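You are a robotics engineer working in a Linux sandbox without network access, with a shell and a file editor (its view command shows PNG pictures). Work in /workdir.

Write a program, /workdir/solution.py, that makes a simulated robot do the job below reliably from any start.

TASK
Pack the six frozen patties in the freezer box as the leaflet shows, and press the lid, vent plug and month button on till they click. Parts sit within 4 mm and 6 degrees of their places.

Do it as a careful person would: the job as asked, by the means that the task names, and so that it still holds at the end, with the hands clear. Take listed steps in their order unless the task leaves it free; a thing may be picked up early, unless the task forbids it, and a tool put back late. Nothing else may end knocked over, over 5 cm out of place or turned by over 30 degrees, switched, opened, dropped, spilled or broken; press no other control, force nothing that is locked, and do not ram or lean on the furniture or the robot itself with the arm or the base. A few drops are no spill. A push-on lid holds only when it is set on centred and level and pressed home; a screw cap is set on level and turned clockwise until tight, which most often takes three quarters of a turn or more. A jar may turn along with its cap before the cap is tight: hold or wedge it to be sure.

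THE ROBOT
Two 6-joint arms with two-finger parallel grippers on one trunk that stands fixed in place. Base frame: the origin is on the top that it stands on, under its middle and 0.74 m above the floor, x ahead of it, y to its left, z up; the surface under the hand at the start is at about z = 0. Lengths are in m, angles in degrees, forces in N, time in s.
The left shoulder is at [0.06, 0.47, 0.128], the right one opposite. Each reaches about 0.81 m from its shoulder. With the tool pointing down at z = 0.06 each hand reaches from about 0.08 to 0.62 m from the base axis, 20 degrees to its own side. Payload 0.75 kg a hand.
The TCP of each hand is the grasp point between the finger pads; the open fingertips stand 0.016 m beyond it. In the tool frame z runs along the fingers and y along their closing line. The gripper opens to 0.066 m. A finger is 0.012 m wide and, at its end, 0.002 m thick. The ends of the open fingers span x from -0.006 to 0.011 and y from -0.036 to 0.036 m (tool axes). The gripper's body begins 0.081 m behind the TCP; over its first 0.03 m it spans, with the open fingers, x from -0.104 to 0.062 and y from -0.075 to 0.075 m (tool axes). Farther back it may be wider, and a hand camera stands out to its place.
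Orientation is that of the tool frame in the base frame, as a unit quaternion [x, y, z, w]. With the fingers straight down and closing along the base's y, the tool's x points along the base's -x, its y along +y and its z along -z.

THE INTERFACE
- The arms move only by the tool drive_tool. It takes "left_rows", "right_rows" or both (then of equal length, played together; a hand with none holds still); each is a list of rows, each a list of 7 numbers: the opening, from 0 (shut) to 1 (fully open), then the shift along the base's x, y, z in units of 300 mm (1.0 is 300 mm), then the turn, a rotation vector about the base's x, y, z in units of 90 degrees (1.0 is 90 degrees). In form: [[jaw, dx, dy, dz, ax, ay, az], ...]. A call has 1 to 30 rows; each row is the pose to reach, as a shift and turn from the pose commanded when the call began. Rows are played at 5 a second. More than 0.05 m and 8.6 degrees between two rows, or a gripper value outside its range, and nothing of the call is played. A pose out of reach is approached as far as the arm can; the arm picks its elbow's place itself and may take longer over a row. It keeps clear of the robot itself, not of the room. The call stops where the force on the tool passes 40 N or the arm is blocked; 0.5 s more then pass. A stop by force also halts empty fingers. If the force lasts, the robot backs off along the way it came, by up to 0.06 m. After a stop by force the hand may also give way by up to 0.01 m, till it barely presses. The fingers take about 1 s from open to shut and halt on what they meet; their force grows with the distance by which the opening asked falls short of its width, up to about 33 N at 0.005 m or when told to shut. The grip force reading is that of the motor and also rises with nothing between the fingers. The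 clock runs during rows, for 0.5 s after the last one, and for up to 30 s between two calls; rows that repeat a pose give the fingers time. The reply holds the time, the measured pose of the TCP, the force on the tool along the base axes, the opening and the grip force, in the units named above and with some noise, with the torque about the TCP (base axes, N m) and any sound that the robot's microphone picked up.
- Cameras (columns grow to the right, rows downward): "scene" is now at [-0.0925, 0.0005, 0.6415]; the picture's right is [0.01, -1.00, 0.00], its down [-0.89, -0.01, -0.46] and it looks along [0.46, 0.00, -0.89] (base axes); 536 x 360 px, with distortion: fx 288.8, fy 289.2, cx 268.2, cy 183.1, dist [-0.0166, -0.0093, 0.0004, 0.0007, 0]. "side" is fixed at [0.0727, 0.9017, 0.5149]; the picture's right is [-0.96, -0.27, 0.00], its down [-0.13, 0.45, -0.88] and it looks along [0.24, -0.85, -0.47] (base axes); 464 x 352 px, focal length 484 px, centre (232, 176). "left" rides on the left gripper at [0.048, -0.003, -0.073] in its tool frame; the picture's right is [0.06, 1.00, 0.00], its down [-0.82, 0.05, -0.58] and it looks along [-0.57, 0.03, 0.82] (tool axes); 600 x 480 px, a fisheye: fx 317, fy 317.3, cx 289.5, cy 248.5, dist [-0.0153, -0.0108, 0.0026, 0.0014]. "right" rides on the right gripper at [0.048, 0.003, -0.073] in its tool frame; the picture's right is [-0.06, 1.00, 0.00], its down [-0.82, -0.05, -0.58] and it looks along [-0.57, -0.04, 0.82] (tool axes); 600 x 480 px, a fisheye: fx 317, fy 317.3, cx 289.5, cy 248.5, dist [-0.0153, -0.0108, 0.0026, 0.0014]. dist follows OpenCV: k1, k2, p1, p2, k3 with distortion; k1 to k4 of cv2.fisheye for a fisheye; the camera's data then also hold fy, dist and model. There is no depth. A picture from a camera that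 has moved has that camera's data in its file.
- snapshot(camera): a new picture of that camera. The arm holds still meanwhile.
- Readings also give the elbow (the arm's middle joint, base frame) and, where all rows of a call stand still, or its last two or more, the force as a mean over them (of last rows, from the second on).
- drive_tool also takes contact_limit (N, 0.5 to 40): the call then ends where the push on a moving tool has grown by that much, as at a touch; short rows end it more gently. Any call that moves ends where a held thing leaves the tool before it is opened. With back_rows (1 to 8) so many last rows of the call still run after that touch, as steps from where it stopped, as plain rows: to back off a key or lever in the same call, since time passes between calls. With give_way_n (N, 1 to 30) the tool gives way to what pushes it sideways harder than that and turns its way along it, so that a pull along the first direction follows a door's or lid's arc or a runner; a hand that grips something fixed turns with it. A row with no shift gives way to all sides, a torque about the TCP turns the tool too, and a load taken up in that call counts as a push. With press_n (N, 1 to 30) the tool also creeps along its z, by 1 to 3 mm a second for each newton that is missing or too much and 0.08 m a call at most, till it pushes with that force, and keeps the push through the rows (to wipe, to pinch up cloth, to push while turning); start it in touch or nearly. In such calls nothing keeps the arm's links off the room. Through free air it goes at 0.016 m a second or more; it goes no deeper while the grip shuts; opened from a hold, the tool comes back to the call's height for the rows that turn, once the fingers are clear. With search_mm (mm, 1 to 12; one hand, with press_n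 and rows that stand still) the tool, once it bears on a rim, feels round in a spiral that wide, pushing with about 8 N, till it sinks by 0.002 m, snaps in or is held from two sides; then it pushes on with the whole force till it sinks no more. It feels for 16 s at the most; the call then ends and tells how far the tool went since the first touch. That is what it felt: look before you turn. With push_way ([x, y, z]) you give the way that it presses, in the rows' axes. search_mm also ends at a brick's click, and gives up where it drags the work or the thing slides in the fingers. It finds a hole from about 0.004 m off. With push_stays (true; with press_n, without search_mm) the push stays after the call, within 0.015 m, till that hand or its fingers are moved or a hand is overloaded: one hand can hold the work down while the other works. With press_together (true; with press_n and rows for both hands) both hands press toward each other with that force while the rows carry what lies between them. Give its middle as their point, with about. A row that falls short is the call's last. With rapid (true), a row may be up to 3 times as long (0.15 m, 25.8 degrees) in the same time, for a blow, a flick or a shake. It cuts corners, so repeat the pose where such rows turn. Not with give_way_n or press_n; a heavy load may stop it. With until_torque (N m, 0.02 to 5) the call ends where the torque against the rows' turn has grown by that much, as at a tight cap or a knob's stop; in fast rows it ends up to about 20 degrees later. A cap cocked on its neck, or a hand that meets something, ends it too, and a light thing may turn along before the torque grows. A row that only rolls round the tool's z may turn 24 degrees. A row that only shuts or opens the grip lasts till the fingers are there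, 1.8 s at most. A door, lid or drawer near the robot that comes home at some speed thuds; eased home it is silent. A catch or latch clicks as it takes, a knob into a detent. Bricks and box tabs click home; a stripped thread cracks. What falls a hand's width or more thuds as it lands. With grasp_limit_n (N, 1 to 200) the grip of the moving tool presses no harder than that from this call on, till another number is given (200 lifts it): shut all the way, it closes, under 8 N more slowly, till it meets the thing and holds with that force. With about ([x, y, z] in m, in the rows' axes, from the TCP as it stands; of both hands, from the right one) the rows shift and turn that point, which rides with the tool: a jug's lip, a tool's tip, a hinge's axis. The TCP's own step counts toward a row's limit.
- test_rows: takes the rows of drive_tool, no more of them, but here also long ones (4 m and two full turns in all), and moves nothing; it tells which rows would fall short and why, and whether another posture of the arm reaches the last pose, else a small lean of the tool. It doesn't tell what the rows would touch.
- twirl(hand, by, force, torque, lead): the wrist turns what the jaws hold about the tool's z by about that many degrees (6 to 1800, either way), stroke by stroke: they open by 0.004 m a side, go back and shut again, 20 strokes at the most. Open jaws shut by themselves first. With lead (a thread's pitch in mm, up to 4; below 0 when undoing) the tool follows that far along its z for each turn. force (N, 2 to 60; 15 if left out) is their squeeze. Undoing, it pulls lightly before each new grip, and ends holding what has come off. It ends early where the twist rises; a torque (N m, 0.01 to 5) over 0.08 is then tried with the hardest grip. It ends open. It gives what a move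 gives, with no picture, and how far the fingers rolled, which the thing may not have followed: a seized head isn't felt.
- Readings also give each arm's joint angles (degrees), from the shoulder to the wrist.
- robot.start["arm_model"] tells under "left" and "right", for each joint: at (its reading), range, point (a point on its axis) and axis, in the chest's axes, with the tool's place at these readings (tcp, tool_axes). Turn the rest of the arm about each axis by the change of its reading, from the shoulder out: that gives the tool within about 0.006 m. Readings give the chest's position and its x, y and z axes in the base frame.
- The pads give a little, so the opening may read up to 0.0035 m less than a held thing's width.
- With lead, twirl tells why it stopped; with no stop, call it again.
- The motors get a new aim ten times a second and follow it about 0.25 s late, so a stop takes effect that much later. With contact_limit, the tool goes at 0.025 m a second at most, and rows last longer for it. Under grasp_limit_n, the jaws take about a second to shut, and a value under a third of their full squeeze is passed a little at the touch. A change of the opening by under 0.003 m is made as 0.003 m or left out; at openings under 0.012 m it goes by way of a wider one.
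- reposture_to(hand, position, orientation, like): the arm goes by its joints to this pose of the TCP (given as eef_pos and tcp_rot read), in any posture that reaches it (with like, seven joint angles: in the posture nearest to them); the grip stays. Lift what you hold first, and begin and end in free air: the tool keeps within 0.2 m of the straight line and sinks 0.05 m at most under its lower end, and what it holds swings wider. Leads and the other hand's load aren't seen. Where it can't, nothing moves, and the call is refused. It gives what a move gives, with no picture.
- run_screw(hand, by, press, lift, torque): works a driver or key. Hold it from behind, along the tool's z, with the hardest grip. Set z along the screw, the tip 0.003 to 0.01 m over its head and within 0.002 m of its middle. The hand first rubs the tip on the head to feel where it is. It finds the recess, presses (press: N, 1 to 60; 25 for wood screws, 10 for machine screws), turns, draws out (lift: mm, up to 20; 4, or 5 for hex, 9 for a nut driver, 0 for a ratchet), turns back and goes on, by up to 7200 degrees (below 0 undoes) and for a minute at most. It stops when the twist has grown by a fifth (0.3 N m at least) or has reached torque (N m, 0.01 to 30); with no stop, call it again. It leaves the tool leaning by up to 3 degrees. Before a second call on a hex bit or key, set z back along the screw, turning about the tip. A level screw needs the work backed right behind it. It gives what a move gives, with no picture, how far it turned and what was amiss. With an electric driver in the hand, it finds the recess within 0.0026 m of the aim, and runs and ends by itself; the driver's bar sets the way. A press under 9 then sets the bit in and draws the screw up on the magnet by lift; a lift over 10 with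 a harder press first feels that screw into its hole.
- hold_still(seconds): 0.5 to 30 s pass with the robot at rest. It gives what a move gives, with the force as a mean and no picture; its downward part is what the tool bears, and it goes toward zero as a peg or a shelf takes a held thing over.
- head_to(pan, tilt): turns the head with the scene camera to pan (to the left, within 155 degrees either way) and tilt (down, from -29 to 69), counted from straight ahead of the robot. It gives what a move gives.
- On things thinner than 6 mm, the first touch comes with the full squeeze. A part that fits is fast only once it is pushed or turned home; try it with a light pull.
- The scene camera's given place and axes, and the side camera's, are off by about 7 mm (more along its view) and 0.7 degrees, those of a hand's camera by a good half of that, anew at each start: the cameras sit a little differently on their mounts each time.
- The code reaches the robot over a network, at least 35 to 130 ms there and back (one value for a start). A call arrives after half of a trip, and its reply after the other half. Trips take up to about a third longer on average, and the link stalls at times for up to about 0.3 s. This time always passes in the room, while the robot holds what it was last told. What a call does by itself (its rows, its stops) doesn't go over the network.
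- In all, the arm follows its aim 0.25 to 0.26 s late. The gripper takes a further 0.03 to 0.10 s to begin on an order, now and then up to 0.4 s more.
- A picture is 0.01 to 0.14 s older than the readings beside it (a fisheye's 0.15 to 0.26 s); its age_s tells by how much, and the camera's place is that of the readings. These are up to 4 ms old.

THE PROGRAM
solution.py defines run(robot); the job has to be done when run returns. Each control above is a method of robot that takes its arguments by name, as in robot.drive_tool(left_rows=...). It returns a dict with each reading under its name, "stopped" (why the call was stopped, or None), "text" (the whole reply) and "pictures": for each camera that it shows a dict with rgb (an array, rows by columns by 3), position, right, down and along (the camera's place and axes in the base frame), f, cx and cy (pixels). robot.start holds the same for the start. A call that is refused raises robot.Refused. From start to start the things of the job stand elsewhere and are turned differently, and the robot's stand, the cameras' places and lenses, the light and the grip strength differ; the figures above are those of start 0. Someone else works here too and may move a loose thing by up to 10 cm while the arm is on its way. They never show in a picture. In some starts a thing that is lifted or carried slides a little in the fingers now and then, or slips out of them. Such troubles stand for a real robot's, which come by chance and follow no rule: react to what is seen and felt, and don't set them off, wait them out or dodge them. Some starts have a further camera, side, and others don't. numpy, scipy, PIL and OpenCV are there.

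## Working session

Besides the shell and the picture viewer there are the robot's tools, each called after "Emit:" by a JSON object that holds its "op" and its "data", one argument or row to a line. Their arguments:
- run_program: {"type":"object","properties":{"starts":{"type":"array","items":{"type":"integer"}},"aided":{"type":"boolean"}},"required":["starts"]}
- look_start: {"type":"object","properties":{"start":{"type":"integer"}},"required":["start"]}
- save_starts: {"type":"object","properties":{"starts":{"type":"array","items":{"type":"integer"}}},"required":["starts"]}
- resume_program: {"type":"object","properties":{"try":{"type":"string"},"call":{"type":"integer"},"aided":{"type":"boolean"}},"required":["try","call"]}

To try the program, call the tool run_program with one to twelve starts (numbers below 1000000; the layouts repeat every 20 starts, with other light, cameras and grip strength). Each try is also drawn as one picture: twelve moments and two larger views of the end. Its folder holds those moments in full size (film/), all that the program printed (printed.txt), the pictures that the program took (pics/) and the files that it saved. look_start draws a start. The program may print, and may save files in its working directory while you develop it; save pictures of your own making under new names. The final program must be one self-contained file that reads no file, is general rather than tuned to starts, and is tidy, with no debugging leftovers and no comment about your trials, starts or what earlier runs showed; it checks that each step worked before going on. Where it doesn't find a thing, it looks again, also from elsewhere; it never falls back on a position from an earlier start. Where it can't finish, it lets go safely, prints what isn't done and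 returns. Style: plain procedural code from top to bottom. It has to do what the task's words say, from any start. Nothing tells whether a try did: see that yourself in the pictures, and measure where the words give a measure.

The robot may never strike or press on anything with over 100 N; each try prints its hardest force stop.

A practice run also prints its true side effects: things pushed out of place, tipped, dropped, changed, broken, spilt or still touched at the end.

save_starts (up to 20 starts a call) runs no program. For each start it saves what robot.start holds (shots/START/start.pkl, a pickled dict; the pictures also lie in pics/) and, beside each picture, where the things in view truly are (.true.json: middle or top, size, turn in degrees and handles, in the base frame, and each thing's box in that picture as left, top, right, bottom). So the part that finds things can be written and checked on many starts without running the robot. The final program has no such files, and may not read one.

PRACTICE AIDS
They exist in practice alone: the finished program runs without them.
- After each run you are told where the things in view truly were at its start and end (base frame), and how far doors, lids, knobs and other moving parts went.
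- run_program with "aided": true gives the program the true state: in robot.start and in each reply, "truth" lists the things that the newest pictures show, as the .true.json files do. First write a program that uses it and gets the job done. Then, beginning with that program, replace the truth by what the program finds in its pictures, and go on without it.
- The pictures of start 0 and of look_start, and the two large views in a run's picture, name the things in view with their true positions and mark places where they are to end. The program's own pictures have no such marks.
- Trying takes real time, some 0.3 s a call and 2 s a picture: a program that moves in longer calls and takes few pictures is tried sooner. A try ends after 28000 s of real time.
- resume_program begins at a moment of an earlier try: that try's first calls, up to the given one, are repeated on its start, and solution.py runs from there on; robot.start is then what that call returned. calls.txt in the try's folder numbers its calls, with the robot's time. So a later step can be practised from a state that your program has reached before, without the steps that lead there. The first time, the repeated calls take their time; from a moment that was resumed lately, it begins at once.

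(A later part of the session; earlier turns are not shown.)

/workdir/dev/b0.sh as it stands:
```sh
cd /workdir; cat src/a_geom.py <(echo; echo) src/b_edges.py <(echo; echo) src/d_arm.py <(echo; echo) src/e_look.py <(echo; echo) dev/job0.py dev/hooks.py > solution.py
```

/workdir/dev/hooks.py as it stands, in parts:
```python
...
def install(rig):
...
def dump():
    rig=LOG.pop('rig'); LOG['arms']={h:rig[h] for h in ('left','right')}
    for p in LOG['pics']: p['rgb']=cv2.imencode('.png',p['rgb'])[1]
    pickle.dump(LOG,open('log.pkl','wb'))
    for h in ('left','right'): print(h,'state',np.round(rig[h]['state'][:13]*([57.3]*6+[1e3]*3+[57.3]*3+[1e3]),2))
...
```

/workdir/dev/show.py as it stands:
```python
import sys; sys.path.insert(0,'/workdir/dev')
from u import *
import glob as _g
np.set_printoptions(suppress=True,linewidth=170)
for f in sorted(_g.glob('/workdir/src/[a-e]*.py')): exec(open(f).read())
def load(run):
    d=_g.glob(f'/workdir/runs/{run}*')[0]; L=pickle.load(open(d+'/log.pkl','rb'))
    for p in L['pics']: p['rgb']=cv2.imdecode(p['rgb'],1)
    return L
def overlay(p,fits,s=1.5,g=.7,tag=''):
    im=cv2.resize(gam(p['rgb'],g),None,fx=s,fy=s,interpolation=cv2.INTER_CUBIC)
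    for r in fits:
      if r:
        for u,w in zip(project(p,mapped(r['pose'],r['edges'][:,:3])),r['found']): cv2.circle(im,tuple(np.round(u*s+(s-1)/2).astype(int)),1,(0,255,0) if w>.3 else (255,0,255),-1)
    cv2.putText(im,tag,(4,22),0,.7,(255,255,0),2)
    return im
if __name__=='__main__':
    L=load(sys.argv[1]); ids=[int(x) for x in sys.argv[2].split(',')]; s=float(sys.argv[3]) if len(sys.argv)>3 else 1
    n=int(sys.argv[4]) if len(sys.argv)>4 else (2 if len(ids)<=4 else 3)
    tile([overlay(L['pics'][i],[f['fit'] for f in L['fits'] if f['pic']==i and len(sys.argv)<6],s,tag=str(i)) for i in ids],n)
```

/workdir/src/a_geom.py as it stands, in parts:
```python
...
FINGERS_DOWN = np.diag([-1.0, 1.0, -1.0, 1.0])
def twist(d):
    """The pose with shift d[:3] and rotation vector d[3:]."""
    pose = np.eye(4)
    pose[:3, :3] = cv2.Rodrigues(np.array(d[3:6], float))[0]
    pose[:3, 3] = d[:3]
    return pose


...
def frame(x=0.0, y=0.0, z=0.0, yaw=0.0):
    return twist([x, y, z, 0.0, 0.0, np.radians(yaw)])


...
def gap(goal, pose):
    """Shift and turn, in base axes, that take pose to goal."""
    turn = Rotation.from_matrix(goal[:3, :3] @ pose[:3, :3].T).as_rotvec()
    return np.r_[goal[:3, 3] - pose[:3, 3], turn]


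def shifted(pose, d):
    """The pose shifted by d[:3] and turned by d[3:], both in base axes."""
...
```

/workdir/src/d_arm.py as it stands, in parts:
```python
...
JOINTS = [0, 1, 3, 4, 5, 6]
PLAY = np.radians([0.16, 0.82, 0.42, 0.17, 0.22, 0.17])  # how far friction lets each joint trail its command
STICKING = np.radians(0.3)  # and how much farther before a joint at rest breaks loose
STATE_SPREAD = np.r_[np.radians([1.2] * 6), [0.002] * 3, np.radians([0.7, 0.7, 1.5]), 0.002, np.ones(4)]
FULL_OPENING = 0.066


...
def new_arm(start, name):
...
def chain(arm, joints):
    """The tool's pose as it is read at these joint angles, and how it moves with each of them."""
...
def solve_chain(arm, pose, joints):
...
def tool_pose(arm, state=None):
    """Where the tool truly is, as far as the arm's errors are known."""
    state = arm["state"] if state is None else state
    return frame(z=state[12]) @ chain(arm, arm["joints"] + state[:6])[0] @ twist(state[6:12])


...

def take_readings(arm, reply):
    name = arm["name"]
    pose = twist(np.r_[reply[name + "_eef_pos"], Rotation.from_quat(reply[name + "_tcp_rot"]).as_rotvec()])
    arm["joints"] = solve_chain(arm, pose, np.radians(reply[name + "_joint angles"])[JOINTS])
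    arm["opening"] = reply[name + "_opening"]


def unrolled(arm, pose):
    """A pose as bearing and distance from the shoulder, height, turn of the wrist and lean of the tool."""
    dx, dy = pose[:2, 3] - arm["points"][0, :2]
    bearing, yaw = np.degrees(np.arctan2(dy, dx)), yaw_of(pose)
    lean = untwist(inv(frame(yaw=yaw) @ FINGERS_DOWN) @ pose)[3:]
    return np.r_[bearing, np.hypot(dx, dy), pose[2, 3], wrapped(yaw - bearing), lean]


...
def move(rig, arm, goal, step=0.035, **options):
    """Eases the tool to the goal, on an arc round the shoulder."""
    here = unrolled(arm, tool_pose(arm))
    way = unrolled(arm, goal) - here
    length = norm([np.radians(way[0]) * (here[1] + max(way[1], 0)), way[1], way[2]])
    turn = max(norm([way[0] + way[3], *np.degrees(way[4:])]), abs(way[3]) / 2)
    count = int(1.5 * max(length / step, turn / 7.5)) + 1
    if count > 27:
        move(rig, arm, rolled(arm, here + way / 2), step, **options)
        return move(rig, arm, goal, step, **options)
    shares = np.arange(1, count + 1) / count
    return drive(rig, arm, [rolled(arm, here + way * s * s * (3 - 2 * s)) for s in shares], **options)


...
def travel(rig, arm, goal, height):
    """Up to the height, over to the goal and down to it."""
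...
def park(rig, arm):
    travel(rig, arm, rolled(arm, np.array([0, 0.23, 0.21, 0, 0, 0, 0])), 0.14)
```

View /workdir/v.png

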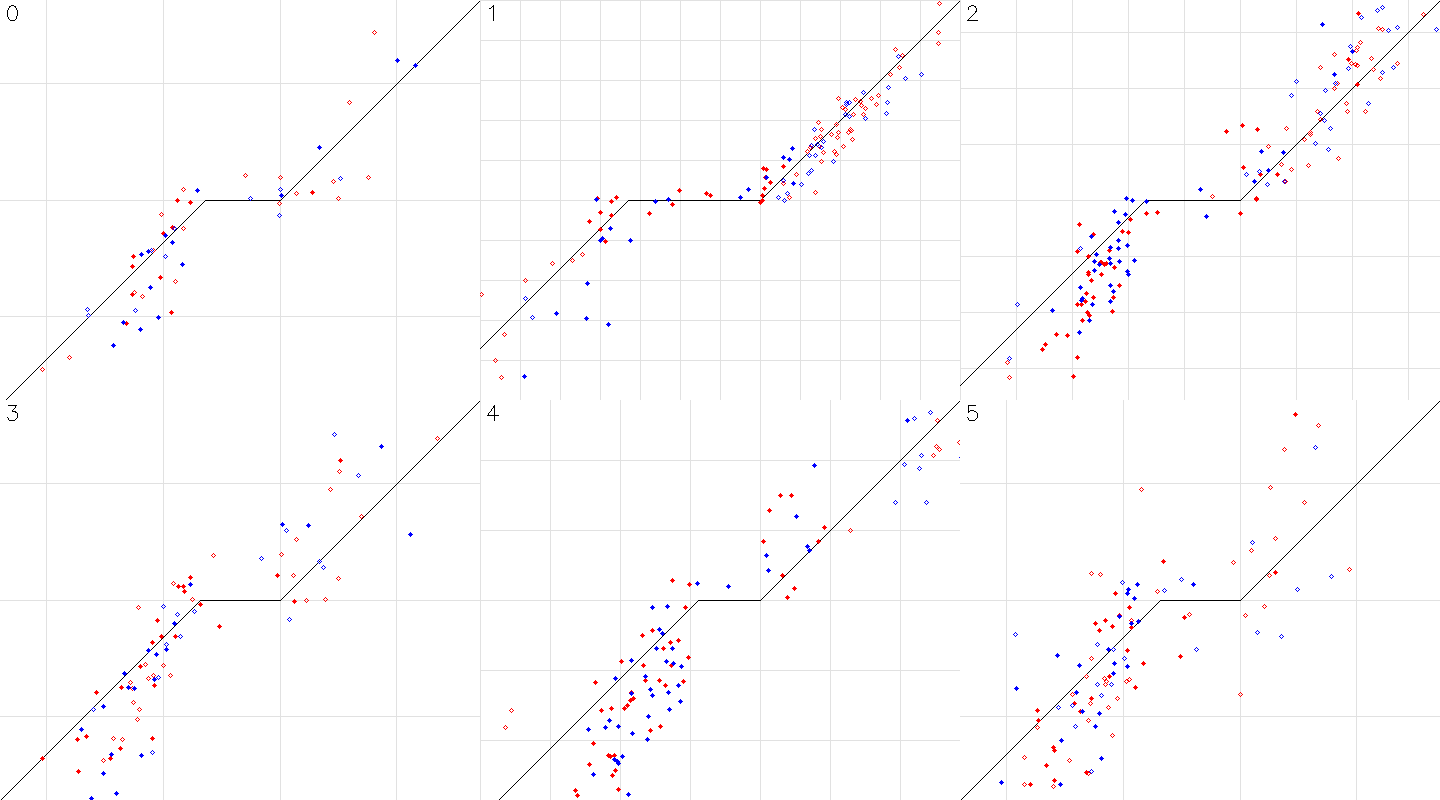

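```bash
cd /workdir && cat > dev/an6.py <<'E'
import sys; sys.path.insert(0,'/workdir/dev')
from show import *
am,log=pickle.load(open('/workdir/runs/005_start0/log.pkl','rb')); arm=load('007')['arms']['left']; D=np.degrees
p=None
for e in [e for e in log if e['h']=='left'][:62]:
    take_readings(arm,e['r']); C=twist(np.r_[e['cp'],Rot.from_quat(e['cq']).as_rotvec()]); qc=solve_chain(arm,C,arm['joints'])
    if p is not None and e['tag'] in('st01','st0-1','st11','st1-1','desc'): print(e['tag'].ljust(6),'cmd',np.round(D(qc-p[0]),2),'moved',np.round(D(arm['joints']-p[1]),2),'rd',np.round(np.array(e['r']['left_joint angles'])[JOINTS]-p[2],1))
    p=qc,arm['joints'],np.array(e['r']['left_joint angles'])[JOINTS]
E
python3 dev/an6.py
```

```text
st01   cmd [-0.17  0.06 -0.11 -0.    0.04 -0.17] moved [ 0.01  0.04  0.05 -0.   -0.09  0.02] rd [ 0.   0.1  0.1  0.  -0.2  0. ]
st01   cmd [-0.17  0.07 -0.11 -0.    0.04 -0.17] moved [-0.13 -0.05  0.2   0.   -0.15 -0.02] rd [-0.1  0.   0.   0.   0.   0. ]
st01   cmd [-0.17  0.07 -0.11 -0.    0.04 -0.17] moved [-0.25  0.08 -0.06  0.   -0.03 -0.36] rd [-0.3  0.   0.  -0.1  0.  -0.3]
st01   cmd [-0.17  0.07 -0.11 -0.    0.04 -0.17] moved [-0.18  0.   -0.01  0.    0.   -0.18] rd [-0.2  0.1  0.1  0.   0.  -0.2]
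st01   cmd [-0.17  0.07 -0.11 -0.    0.04 -0.17] moved [-0.19  0.22 -0.14  0.07  0.17 -0.2 ] rd [-0.1  0.1  0.   0.   0.  -0.2]
st01   cmd [-0.17  0.07 -0.11 -0.    0.04 -0.17] moved [-0.16  0.02 -0.03  0.    0.01 -0.16] rd [-0.2  0.   0.   0.   0.  -0.2]
st01   cmd [-0.17  0.07 -0.12 -0.    0.05 -0.17] moved [-0.28 -0.06  0.18  0.   -0.12 -0.28] rd [-0.3  0.   0.   0.   0.  -0.2]
st01   cmd [-0.17  0.07 -0.12 -0.    0.05 -0.17] moved [-0.1   0.15 -0.02 -0.03 -0.01 -0.09] rd [-0.1  0.2 -0.1  0.   0.  -0.1]
st0-1  cmd [ 0.17 -0.07  0.12  0.   -0.05  0.17] moved [ 0.    0.02 -0.03  0.    0.01  0.  ] rd [0. 0. 0. 0. 0. 0.]
st0-1  cmd [ 0.17 -0.07  0.12  0.   -0.05  0.17] moved [ 0.    0.    0.01 -0.   -0.02  0.  ] rd [0. 0. 0. 0. 0. 0.]
st0-1  cmd [ 0.17 -0.07  0.11  0.   -0.04  0.17] moved [ 0.04  0.03 -0.04 -0.    0.02  0.04] rd [0.1 0.  0.  0.  0.  0.1]
st0-1  cmd [ 0.17 -0.07  0.12  0.   -0.05  0.17] moved [ 0.2   0.04 -0.02 -0.   -0.02  0.2 ] rd [0.2 0.  0.  0.  0.  0.1]
st0-1  cmd [ 0.17 -0.07  0.11  0.   -0.04  0.17] moved [ 0.25  0.01 -0.   -0.   -0.01  0.25] rd [0.2 0.  0.  0.  0.  0.3]
st0-1  cmd [ 0.17 -0.06  0.1  -0.   -0.04  0.17] moved [ 0.2   0.07 -0.1  -0.02  0.14  0.32] rd [0.2 0.  0.  0.  0.  0.3]
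st0-1  cmd [ 0.17 -0.07  0.11  0.   -0.04  0.17] moved [ 0.21  0.01 -0.01 -0.    0.01  0.21] rd [0.2 0.  0.  0.  0.  0.1]
st0-1  cmd [ 0.17 -0.06  0.11  0.   -0.04  0.17] moved [ 0.13 -0.03  0.03  0.    0.    0.13] rd [0.2 0.1 0.  0.  0.  0.2]
st11   cmd [-0.04 -0.3   0.49  0.   -0.19 -0.04] moved [ 0.07  0.03  0.39 -0.07 -0.08  0.08] rd [ 0.  -0.1  0.4  0.  -0.1  0. ]
st11   cmd [-0.04 -0.3   0.48  0.   -0.19 -0.04] moved [-0.01 -0.07  0.61 -0.05 -0.31  0.  ] rd [ 0.   0.   0.6  0.  -0.2  0. ]
st11   cmd [-0.04 -0.3   0.48  0.   -0.19 -0.04] moved [-0.    0.01  0.49  0.04 -0.14 -0.01] rd [ 0.   0.   0.4  0.  -0.1  0. ]
st11   cmd [-0.04 -0.29  0.48  0.   -0.18 -0.04] moved [-0.01 -0.04  0.32 -0.02 -0.17 -0.01] rd [ 0.   0.   0.4  0.  -0.2  0. ]
st11   cmd [-0.04 -0.29  0.47  0.   -0.18 -0.04] moved [ 0.03 -0.47  0.72 -0.   -0.25  0.03] rd [ 0.  -0.4  0.6  0.  -0.3  0. ]
st11   cmd [-0.04 -0.29  0.47  0.   -0.18 -0.04] moved [-0.01 -0.21  0.46 -0.   -0.25 -0.12] rd [ 0.  -0.2  0.5  0.  -0.1  0. ]
st11   cmd [-0.04 -0.29  0.47  0.   -0.18 -0.04] moved [ 0.03 -0.3   0.36  0.   -0.05  0.14] rd [ 0.  -0.3  0.3  0.  -0.1  0. ]
st11   cmd [-0.04 -0.29  0.47  0.   -0.18 -0.04] moved [-0.02 -0.22  0.42 -0.   -0.2  -0.13] rd [ 0.  -0.3  0.5  0.  -0.2  0. ]
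st1-1  cmd [ 0.04  0.29 -0.47 -0.    0.18  0.04] moved [-0.   -0.   -0.01  0.    0.02  0.11] rd [0.  0.  0.1 0.  0.  0. ]
st1-1  cmd [ 0.04  0.29 -0.47 -0.    0.18  0.04] moved [ 0.   -0.01 -0.02 -0.    0.03 -0.  ] rd [ 0.  -0.1 -0.1  0.   0.   0. ]
st1-1  cmd [ 0.04  0.29 -0.47 -0.    0.18  0.04] moved [ 0.02 -0.04 -0.4  -0.04  0.07  0.03] rd [ 0.   0.  -0.4  0.   0.   0. ]
st1-1  cmd [ 0.04  0.29 -0.47 -0.    0.18  0.04] moved [-0.04 -0.01 -0.34  0.05  0.12 -0.05] rd [ 0.   0.  -0.4  0.   0.2  0. ]
st1-1  cmd [ 0.04  0.29 -0.48 -0.    0.18  0.04] moved [-0.    0.06 -0.56  0.05  0.28 -0.02] rd [ 0.   0.  -0.4  0.   0.2  0. ]
st1-1  cmd [ 0.04  0.3  -0.48 -0.    0.19  0.04] moved [-0.03 -0.06 -0.4   0.07  0.12 -0.05] rd [ 0.   0.  -0.5  0.   0.2  0. ]
st1-1  cmd [ 0.04  0.3  -0.48 -0.    0.19  0.04] moved [-0.    0.27 -0.43  0.    0.16 -0.  ] rd [ 0.   0.3 -0.5  0.   0.1  0. ]
st1-1  cmd [ 0.04  0.3  -0.49 -0.    0.19  0.04] moved [ 0.01  0.42 -0.54 -0.02  0.23  0.02] rd [ 0.   0.4 -0.5  0.   0.2  0. ]
desc   cmd [-0.    0.35  0.98  0.   -1.34 -0.  ] moved [-0.02  0.22  1.12 -0.   -1.34 -0.01] rd [ 0.   0.3  1.1  0.  -1.3  0. ]
desc   cmd [-0.    0.39  0.93  0.   -1.32 -0.  ] moved [-0.01  0.58  0.56 -0.   -1.14 -0.11] rd [ 0.   0.5  0.7  0.  -1.3  0. ]
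desc   cmd [-0.    0.42  0.88  0.   -1.3  -0.  ] moved [ 0.02  0.28  1.23 -0.   -1.51  0.03] rd [ 0.   0.3  1.1  0.  -1.5  0. ]
desc   cmd [-0.    0.45  0.83  0.   -1.29 -0.  ] moved [-0.01  0.3   0.94 -0.   -1.23 -0.  ] rd [ 0.   0.3  0.9  0.  -1.2  0. ]
desc   cmd [-0.    0.49  0.79  0.   -1.27 -0.  ] moved [ 0.03  0.47  0.79 -0.   -1.26  0.15] rd [ 0.   0.5  0.8  0.  -1.2  0.1]
desc   cmd [-0.    0.52  0.74  0.   -1.26 -0.  ] moved [ 0.03  0.55  0.81 -0.   -1.36  0.04] rd [ 0.   0.5  0.9  0.  -1.4  0. ]
desc   cmd [-0.    0.55  0.69  0.   -1.24 -0.  ] moved [-0.03  0.53  0.92 -0.   -1.46 -0.14] rd [ 0.   0.6  0.7  0.  -1.3  0. ]
desc   cmd [-0.    0.58  0.65  0.   -1.22 -0.  ] moved [ 0.02  0.6   0.52 -0.   -1.13  0.03] rd [ 0.   0.6  0.7  0.  -1.2  0. ]
desc   cmd [-0.    0.61  0.6   0.   -1.21 -0.  ] moved [-0.    0.51  0.65 -0.   -1.16  0.01] rd [ 0.   0.5  0.5  0.  -1.1  0. ]
desc   cmd [-0.    0.63  0.56  0.   -1.19 -0.  ] moved [ 0.01  0.41  0.75 -0.   -1.16  0.02] rd [ 0.   0.4  1.   0.  -1.4  0. ]
```

```bash
cd /workdir && python3 - <<'E'
s=open('src/d_arm.py').read()
a=s.index("def take_readings"); b=s.index("def unrolled")
s=s[:a]+'''def take_readings(arm, reply):
    """Joint angles that agree best with both the angles and the pose that were read, each of them rounded."""
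    name = arm["name"]
    pose = twist(np.r_[reply[name + "_eef_pos"], Rotation.from_quat(reply[name + "_tcp_rot"]).as_rotvec()])
    joints = np.radians(reply[name + "_joint angles"])[JOINTS]
    reached, rate = chain(arm, joints)
    weight = np.array([100.0] * 3 + [0.7] * 3)
    arm["joints"] = joints + np.linalg.solve((rate.T * weight) @ rate + np.eye(6), (rate.T * weight) @ gap(pose, reached))
    arm["opening"] = reply[name + "_opening"]


'''+s[b:]
s=s.replace("PLAY = np.radians([0.16, 0.82, 0.42, 0.17, 0.22, 0.17])","PLAY = np.radians([0.2, 0.85, 0.46, 0.15, 0.18, 0.2])")
s=s.replace("count = int(1.5 * max(length / step, turn / 7.5)) + 1","count = int(1.5 * max(length / step, turn / 7.5)) + MINROWS")
s=s.replace("FULL_OPENING = 0.066","FULL_OPENING = 0.066\nMINROWS = 4")
open('src/d_arm.py','w').write(s)
E
cat > dev/probe_fine.py <<'E'
def run(robot):
    global PLAY, MINROWS, STICKING
    rig={'robot':robot}
    for n in ('left','right'): rig[n]=new_arm(robot.start,n)
    install(rig); P0=PLAY.copy()
    for n in ('left','right'): park(rig,rig[n])
    arm=rig['left']; home=frame(.2,0,.11,-90)@FINGERS_DOWN
    travel(rig,arm,home,.14)
    for rows,scale,stick in ((1,.75,.3),(3,.75,.3),(3,1,.3),(6,.75,.3),(6,1,.3),(6,.85,.1)):
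        MINROWS=rows; PLAY=P0*scale; STICKING=np.radians(stick); rng=np.random.default_rng(1); E=[]
        for i in range(10):
            g=shifted(home,np.r_[rng.uniform(-.004,.004,2),0,0,0,rng.uniform(-.02,.02)]); move(rig,arm,shifted(g@frame(x=-.02),[0,0,.03])); e=[]
            for z in (.008,.004,.002,0,-.008):
                G=shifted(g,[0,0,z]); move(rig,arm,G,.015); m=gap(G,tool_pose(arm)); e.append([norm(m[:2])*1e3,m[2]*1e3,np.degrees(norm(m[3:]))])
            E.append(e)
        E=np.array(E); print(rows,scale,stick,'lat',np.round(np.sqrt((E**2).mean(0))[:,0],2),'max',np.round(E[:,:,0].max(0),1),'z',np.round(np.sqrt((E**2).mean(0))[:,1],1),'rot',np.round(np.sqrt((E**2).mean(0))[:,2],2))
    dump()
E
cat src/a_geom.py src/b_edges.py src/d_arm.py src/e_look.py dev/probe_fine.py dev/hooks.py > solution.py
```

```text
(no output)
```

Emit:
{"op": "run_program", "data": {
  "starts": [0,7],
  "aided": true
}}

```text
start 0: the program ran to its end; ended at 668 s after 365 calls; force stops 0; side effects: none; picture: runs/009_start0/film.png
truly, at the start (base frame, m): freezer box middle [0.317, -0.007, 0.037], turned 12.0 degrees; patty rack middle [0.345, 0.358, 0.015], turned -90.0 degrees; frozen patty middle [0.282, 0.219, 0.012], turned -90.0 degrees; frozen patty middle [0.382, 0.219, 0.012], turned 40.0 degrees; patty rack middle [0.482, 0.358, 0.015], turned -90.0 degrees; frozen patty middle [0.482, 0.219, 0.012], turned -20.0 degrees; frozen patty middle [0.282, -0.219, 0.012], turned 110.0 degrees; patty rack middle [0.341, -0.358, 0.015], turned -90.0 degrees; frozen patty middle [0.382, -0.219, 0.012], turned 50.0 degrees; frozen patty middle [0.482, -0.219, 0.012], turned -180.0 degrees; freezer box lid middle [0.48, -0.351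, 0.019], turned -90.0 degrees; vent plug middle [0.152, 0.235, 0.007], turned -84.0 degrees; month button middle [0.037, -0.278, 0.007], turned 132.0 degrees; red tray middle [0.382, -0.315, 0.006], turned -90.0 degrees; black tray middle [0.382, 0.315, 0.006], turned -90.0 degrees; freezer box leaflet middle [0.643, 0.0, 0.133], turned -90.0 degrees
truly, at the end (base frame, m): freezer box middle [0.317, -0.007, 0.037], turned 12.0 degrees; patty rack middle [0.345, 0.358, 0.015], turned -90.0 degrees; frozen patty middle [0.282, 0.219, 0.012], turned -90.0 degrees; frozen patty middle [0.382, 0.219, 0.012], turned 40.0 degrees; patty rack middle [0.482, 0.358, 0.015], turned -90.0 degrees; frozen patty middle [0.482, 0.219, 0.012], turned -20.0 degrees; frozen patty middle [0.282, -0.219, 0.012], turned 110.0 degrees; patty rack middle [0.341, -0.358, 0.015], turned -90.0 degrees; frozen patty middle [0.382, -0.219, 0.012], turned 50.0 degrees; frozen patty middle [0.482, -0.219, 0.012], turned -180.0 degrees; freezer box lid middle [0.48, -0.351, 0.019], turned -90.0 degrees; vent plug middle [0.152, 0.235, 0.007], turned -84.0 degrees; month button middle [0.037, -0.278, 0.007], turned 132.0 degrees; red tray middle [0.382, -0.315, 0.006], turned -90.0 degrees; black tray middle [0.382, 0.315, 0.006], turned -90.0 degrees; freezer box leaflet middle [0.643, 0.0, 0.133], turned -90.0 degrees
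1 0.75 0.3 lat [1.12 0.65 0.97 1.1  1.16] max [1.8 1.1 1.5 2.4 2.3] z [2.1 0.8 1.5 2.6 3.7] rot [0.48 0.34 0.32 0.4  0.39]
3 0.75 0.3 lat [0.98 0.65 0.74 0.86 1.1 ] max [1.8 1.2 1.2 1.9 2.4] z [2.9 0.8 0.9 2.1 3.7] rot [0.56 0.29 0.3  0.28 0.43]
3 1 0.3 lat [1.58 1.19 1.2  1.48 1.4 ] max [3.6 1.9 2.  2.5 2.5] z [0.8 1.1 1.6 0.8 1.8] rot [0.29 0.36 0.37 0.43 0.45]
6 0.75 0.3 lat [0.88 0.73 1.   1.44 1.2 ] max [1.4 1.1 1.9 3.6 2.7] z [2.6 1.  2.  2.2 3.6] rot [0.42 0.31 0.33 0.38 0.38]
6 1 0.3 lat [1.26 1.35 1.09 1.12 1.44] max [2.2 2.5 1.5 2.2 2.5] z [0.7 0.9 1.1 0.7 2.2] rot [0.35 0.33 0.37 0.25 0.42]
6 0.85 0.1 lat [0.87 0.97 1.01 1.13 1.01] max [1.7 1.7 2.2 2.1 1.9] z [1.7 1.6 2.3 2.  1.8] rot [0.4  0.38 0.32 0.32 0.38]
left state [0. 0. 0. 0. 0. 0. 0. 0. 0. 0. 0. 0. 0.]
right state [0. 0. 0. 0. 0. 0. 0. 0. 0. 0. 0. 0. 0.]

start 7: the program ran to its end; ended at 660 s after 365 calls; force stops 0; side effects: none; picture: runs/009_start7/film.png
truly, at the start (base frame, m): freezer box middle [0.39, -0.014, 0.037], turned 147.0 degrees; patty rack middle [0.345, 0.358, 0.015], turned -90.0 degrees; frozen patty middle [0.282, 0.219, 0.012], turned -90.0 degrees; frozen patty middle [0.382, 0.219, 0.012], turned 40.0 degrees; patty rack middle [0.482, 0.358, 0.015], turned -90.0 degrees; frozen patty middle [0.482, 0.219, 0.012], turned -20.0 degrees; frozen patty middle [0.282, -0.219, 0.012], turned 110.0 degrees; patty rack middle [0.341, -0.358, 0.015], turned -90.0 degrees; frozen patty middle [0.382, -0.219, 0.012], turned 50.0 degrees; frozen patty middle [0.482, -0.219, 0.012], turned -180.0 degrees; freezer box lid middle [0.48, -0.351, 0.019], turned -90.0 degrees; vent plug middle [0.133, 0.262, 0.007], turned -73.0 degrees; month button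 middle [0.062, -0.22, 0.007], turned -58.0 degrees; red tray middle [0.382, -0.315, 0.006], turned -90.0 degrees; black tray middle [0.382, 0.315, 0.006], turned -90.0 degrees; freezer box leaflet middle [0.643, 0.0, 0.133], turned -90.0 degrees
truly, at the end (base frame, m): freezer box middle [0.39, -0.014, 0.037], turned 147.0 degrees; patty rack middle [0.345, 0.358, 0.015], turned -90.0 degrees; frozen patty middle [0.282, 0.219, 0.012], turned -90.0 degrees; frozen patty middle [0.382, 0.219, 0.012], turned 40.0 degrees; patty rack middle [0.482, 0.358, 0.015], turned -90.0 degrees; frozen patty middle [0.482, 0.219, 0.012], turned -20.0 degrees; frozen patty middle [0.282, -0.219, 0.012], turned 110.0 degrees; patty rack middle [0.341, -0.358, 0.015], turned -90.0 degrees; frozen patty middle [0.382, -0.219, 0.012], turned 50.0 degrees; frozen patty middle [0.482, -0.219, 0.012], turned -180.0 degrees; freezer box lid middle [0.48, -0.351, 0.019], turned -90.0 degrees; vent plug middle [0.133, 0.262, 0.007], turned -73.0 degrees; month button middle [0.062, -0.22, 0.007], turned -58.0 degrees; red tray middle [0.382, -0.315, 0.006], turned -90.0 degrees; black tray middle [0.382, 0.315, 0.006], turned -90.0 degrees; freezer box leaflet middle [0.643, 0.0, 0.133], turned -90.0 degrees
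1 0.75 0.3 lat [1.01 1.01 1.12 1.03 1.24] max [1.9 2.  1.9 2.  2.2] z [1.3 0.6 1.6 2.1 3.5] rot [0.37 0.29 0.29 0.38 0.46]
3 0.75 0.3 lat [0.98 1.03 1.21 0.99 0.99] max [1.6 1.5 2.  1.9 1.7] z [1.3 0.7 1.6 1.9 4.5] rot [0.35 0.3  0.35 0.32 0.44]
3 1 0.3 lat [1.43 1.75 1.6  1.23 1.47] max [2.9 4.1 2.8 2.8 2.9] z [1.3 1.3 0.9 1.3 1.5] rot [0.31 0.36 0.32 0.38 0.31]
6 0.75 0.3 lat [0.92 0.81 0.8  0.79 1.07] max [1.7 1.1 1.1 1.5 1.8] z [1.4 0.9 1.9 2.4 3.9] rot [0.36 0.27 0.29 0.35 0.47]
6 1 0.3 lat [1.39 1.51 2.   1.74 1.32] max [2.1 2.7 4.4 2.6 1.8] z [1.2 1.5 1.9 1.8 1.5] rot [0.32 0.39 0.52 0.47 0.44]
6 0.85 0.1 lat [0.79 1.25 0.82 1.08 1.  ] max [1.5 2.8 1.6 1.7 1.8] z [0.7 0.7 1.6 1.  2.1] rot [0.29 0.32 0.26 0.23 0.32]
left state [0. 0. 0. 0. 0. 0. 0. 0. 0. 0. 0. 0. 0.]
right state [0. 0. 0. 0. 0. 0. 0. 0. 0. 0. 0. 0. 0.]
```

```bash
cd /workdir; ls; ls src dev runs; wc -l src/* dev/*; cat src/a_geom.py
```

```text
dev
layouts.txt
pics
runs
shots
solution.py
src
start0
v.png
v2.png
dev:
an1.py
an2.py
an3.py
an4.py
an5.py
an6.py
b0.sh
bx.py
cal1.pkl
cal1.py
dims.py
dl.py
f2.py
fing.pkl
fingcal.py
hooks.py
job0.py
kin.py
probe_fine.py
probe_lib.py
show.py
t1.py
u.py
vis0.py

runs:
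002_start0
003_start0
004_start0
004_start20
005_start0
006_start0
007_start0
008_start0
009_start0
009_start7

src:
a_geom.py
b_edges.py
d_arm.py
e_look.py
      171 src/a_geom.py
      226 src/b_edges.py
      160 src/d_arm.py
      104 src/e_look.py
        9 dev/an1.py
       32 dev/an2.py
        9 dev/an3.py
       13 dev/an4.py
       15 dev/an5.py
        8 dev/an6.py
        1 dev/b0.sh
        9 dev/bx.py
  2211241 dev/cal1.pkl
       25 dev/cal1.py
       30 dev/dims.py
        6 dev/dl.py
       27 dev/f2.py
        9 dev/fing.pkl
       82 dev/fingcal.py
       63 dev/hooks.py
      138 dev/job0.py
       15 dev/kin.py
       17 dev/probe_fine.py
       28 dev/probe_lib.py
       20 dev/show.py
       21 dev/t1.py
       48 dev/u.py
      141 dev/vis0.py
  2212668 total
import cv2
import numpy as np
from numpy.linalg import inv, norm
from scipy.spatial import ConvexHull
from scipy.spatial.transform import Rotation

# ---------------------------------------------------------------- poses

UP = np.array([0.0, 0.0, 1.0])
FINGERS_DOWN = np.diag([-1.0, 1.0, -1.0, 1.0])


def twist(d):
    """The pose with shift d[:3] and rotation vector d[3:]."""
    pose = np.eye(4)
    pose[:3, :3] = cv2.Rodrigues(np.array(d[3:6], float))[0]
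    pose[:3, 3] = d[:3]
    return pose


def untwist(pose):
    return np.r_[pose[:3, 3], Rotation.from_matrix(pose[:3, :3]).as_rotvec()]


def frame(x=0.0, y=0.0, z=0.0, yaw=0.0):
    return twist([x, y, z, 0.0, 0.0, np.radians(yaw)])


def from_axes(axes, position):
    return twist(np.r_[position, Rotation.from_matrix(np.array(axes).T).as_rotvec()])


def gap(goal, pose):
    """Shift and turn, in base axes, that take pose to goal."""
    turn = Rotation.from_matrix(goal[:3, :3] @ pose[:3, :3].T).as_rotvec()
    return np.r_[goal[:3, 3] - pose[:3, 3], turn]


def shifted(pose, d):
    """The pose shifted by d[:3] and turned by d[3:], both in base axes."""
    out = pose.copy()
    out[:3, 3] += d[:3]
    if len(d) > 3:
        out[:3, :3] = Rotation.from_rotvec(d[3:]).as_matrix() @ pose[:3, :3]
    return out


def mapped(pose, points):
    return np.asarray(points) @ pose[:3, :3].T + pose[:3, 3]


def yaw_of(pose):
    """Turn about the vertical in degrees; holds for things and for the tool pointing down."""
    return np.degrees(np.arctan2(-pose[0, 1], pose[1, 1]))


def tilt_of(pose):
    return np.degrees(np.arccos(min(1.0, abs(pose[2, 2]))))


def levelled(pose):
    return frame(*pose[:3, 3], yaw_of(pose))


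def wrapped(angle, period=360.0):
    return (angle + period / 2) % period - period / 2


def apart(a, b):
    """Level distance between two poses."""
    return norm(a[:2, 3] - b[:2, 3])


# ---------------------------------------------------------------- cameras


def camera_pose(pic):
    return from_axes([pic["right"], pic["down"], pic["along"]], pic["position"])


def project(pic, points):
    """Pixels of points given in the camera's frame."""
    x, y, z = points[..., 0], points[..., 1], points[..., 2]
    k = pic.get("dist", np.zeros(5))
    if pic.get("model") == "fisheye":
        r = np.hypot(x, y) + 1e-12
        t = np.minimum(np.arctan2(r, z), 1.5)
        t2 = t * t
        scale = t * (1 + t2 * (k[0] + t2 * (k[1] + t2 * (k[2] + t2 * k[3])))) / r
        a, b = x * scale, y * scale
    else:
        a, b = x / np.maximum(z, 1e-3), y / np.maximum(z, 1e-3)
        r2 = np.minimum(a * a + b * b, 2.5)
        scale = 1 + r2 * (k[0] + r2 * (k[1] + r2 * k[4]))
        a, b = (a * scale + 2 * k[2] * a * b + k[3] * (r2 + 2 * a * a),
                b * scale + k[2] * (r2 + 2 * b * b) + 2 * k[3] * a * b)
    return np.stack([pic["f"] * a + pic["cx"], pic.get("fy", pic["f"]) * b + pic["cy"]], -1)


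def in_picture(pic, uv, margin=4):
    rows, cols = pic["rgb"].shape[:2]
    ok = (uv[..., 0] > margin) & (uv[..., 0] < cols - 1 - margin)
    ok &= (uv[..., 1] > margin) & (uv[..., 1] < rows - 1 - margin)
    if pic.get("model") == "fisheye":
        ok &= np.hypot(uv[..., 0] - pic["cx"], uv[..., 1] - pic["cy"]) < pic["f"]
    return ok


def sample(image, uv):
    """The image's values at a two-dimensional array of pixels."""
    uv = uv.astype(np.float32)
    return cv2.remap(image, uv[..., 0], uv[..., 1], cv2.INTER_LINEAR, borderMode=cv2.BORDER_REPLICATE)


def smooth(pic, sigma=0.7):
    key = ("smooth", sigma)
    if key not in pic:
        pic[key] = cv2.GaussianBlur(pic["rgb"].astype(np.float32), (0, 0), sigma)
    return pic[key]


# ---------------------------------------------------------------- solids that hide what lies behind them


def solid(points, grow=0.0):
    """The planes that bound the convex hull of the points."""
    planes = np.unique(np.round(ConvexHull(points).equations, 7), axis=0)
    planes[:, 3] -= grow
    return planes


def block(cx, cy, hx, hy, z0, z1, grow=0.0):
    return solid([[cx + a * hx, cy + b * hy, z] for a in (1, -1) for b in (1, -1) for z in (z0, z1)], grow)


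def drum(cx, cy, radius, z0, z1, grow=0.0):
    turn = np.arange(16) * np.pi / 8
    return solid([[cx + radius * np.cos(a), cy + radius * np.sin(a), z] for a in turn for z in (z0, z1)], grow)


def blocked(planes, eye, points, reach=1.0):
    """Whether the line from the eye, up to reach times the way to each point, meets the solid."""
    start = planes[:, :3] @ eye + planes[:, 3]
    rate = (points - eye) @ planes[:, :3].T
    t = -start / np.where(abs(rate) < 1e-12, 1e-12, rate)
    return np.maximum(np.where(rate < 0, t, 0).max(1), 0) < np.minimum(np.where(rate >= 0, t, 99).min(1), reach)


def hidden(covers, points):
    """Which points (camera frame) lie behind one of the covers, each a pose and its solids."""
    out = np.zeros(len(points), bool)
    for pose, solids in covers:
        back = inv(pose)
        local = mapped(back, points)
        for planes in solids:
            out |= blocked(planes, back[:3, 3], local)
    return out


def gripper_solids(opening):
    blade = [[0.008, 0, 0.016], [-0.0023, 0, 0.016], [0.008, 0.002, 0.016], [-0.0023, 0.002, 0.016],
             [-0.0207, 0.005, -0.035], [-0.0207, 0.02, -0.035], [0.0136, 0.0163, -0.015], [0.0136, 0, -0.015],
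             [0.016, 0, -0.035], [0.016, 0.02, -0.035]]
    root = [[x, y, z] for y in (0.003, 0.023) for x, z in
            [(0.016, -0.026), (0.027, -0.036), (0.029, -0.046), (0.024, -0.085), (-0.028, -0.085), (-0.028, -0.048),
             (-0.0207, -0.035)]]
    solids = [solid((np.array(part) + [0, opening / 2, 0]) * [1, side, 1], 0.0013)
              for part in (blade, root) for side in (1, -1)]
    return solids + [block(-0.041, 0, 0.069, 0.09, -0.12, -0.079)]
```

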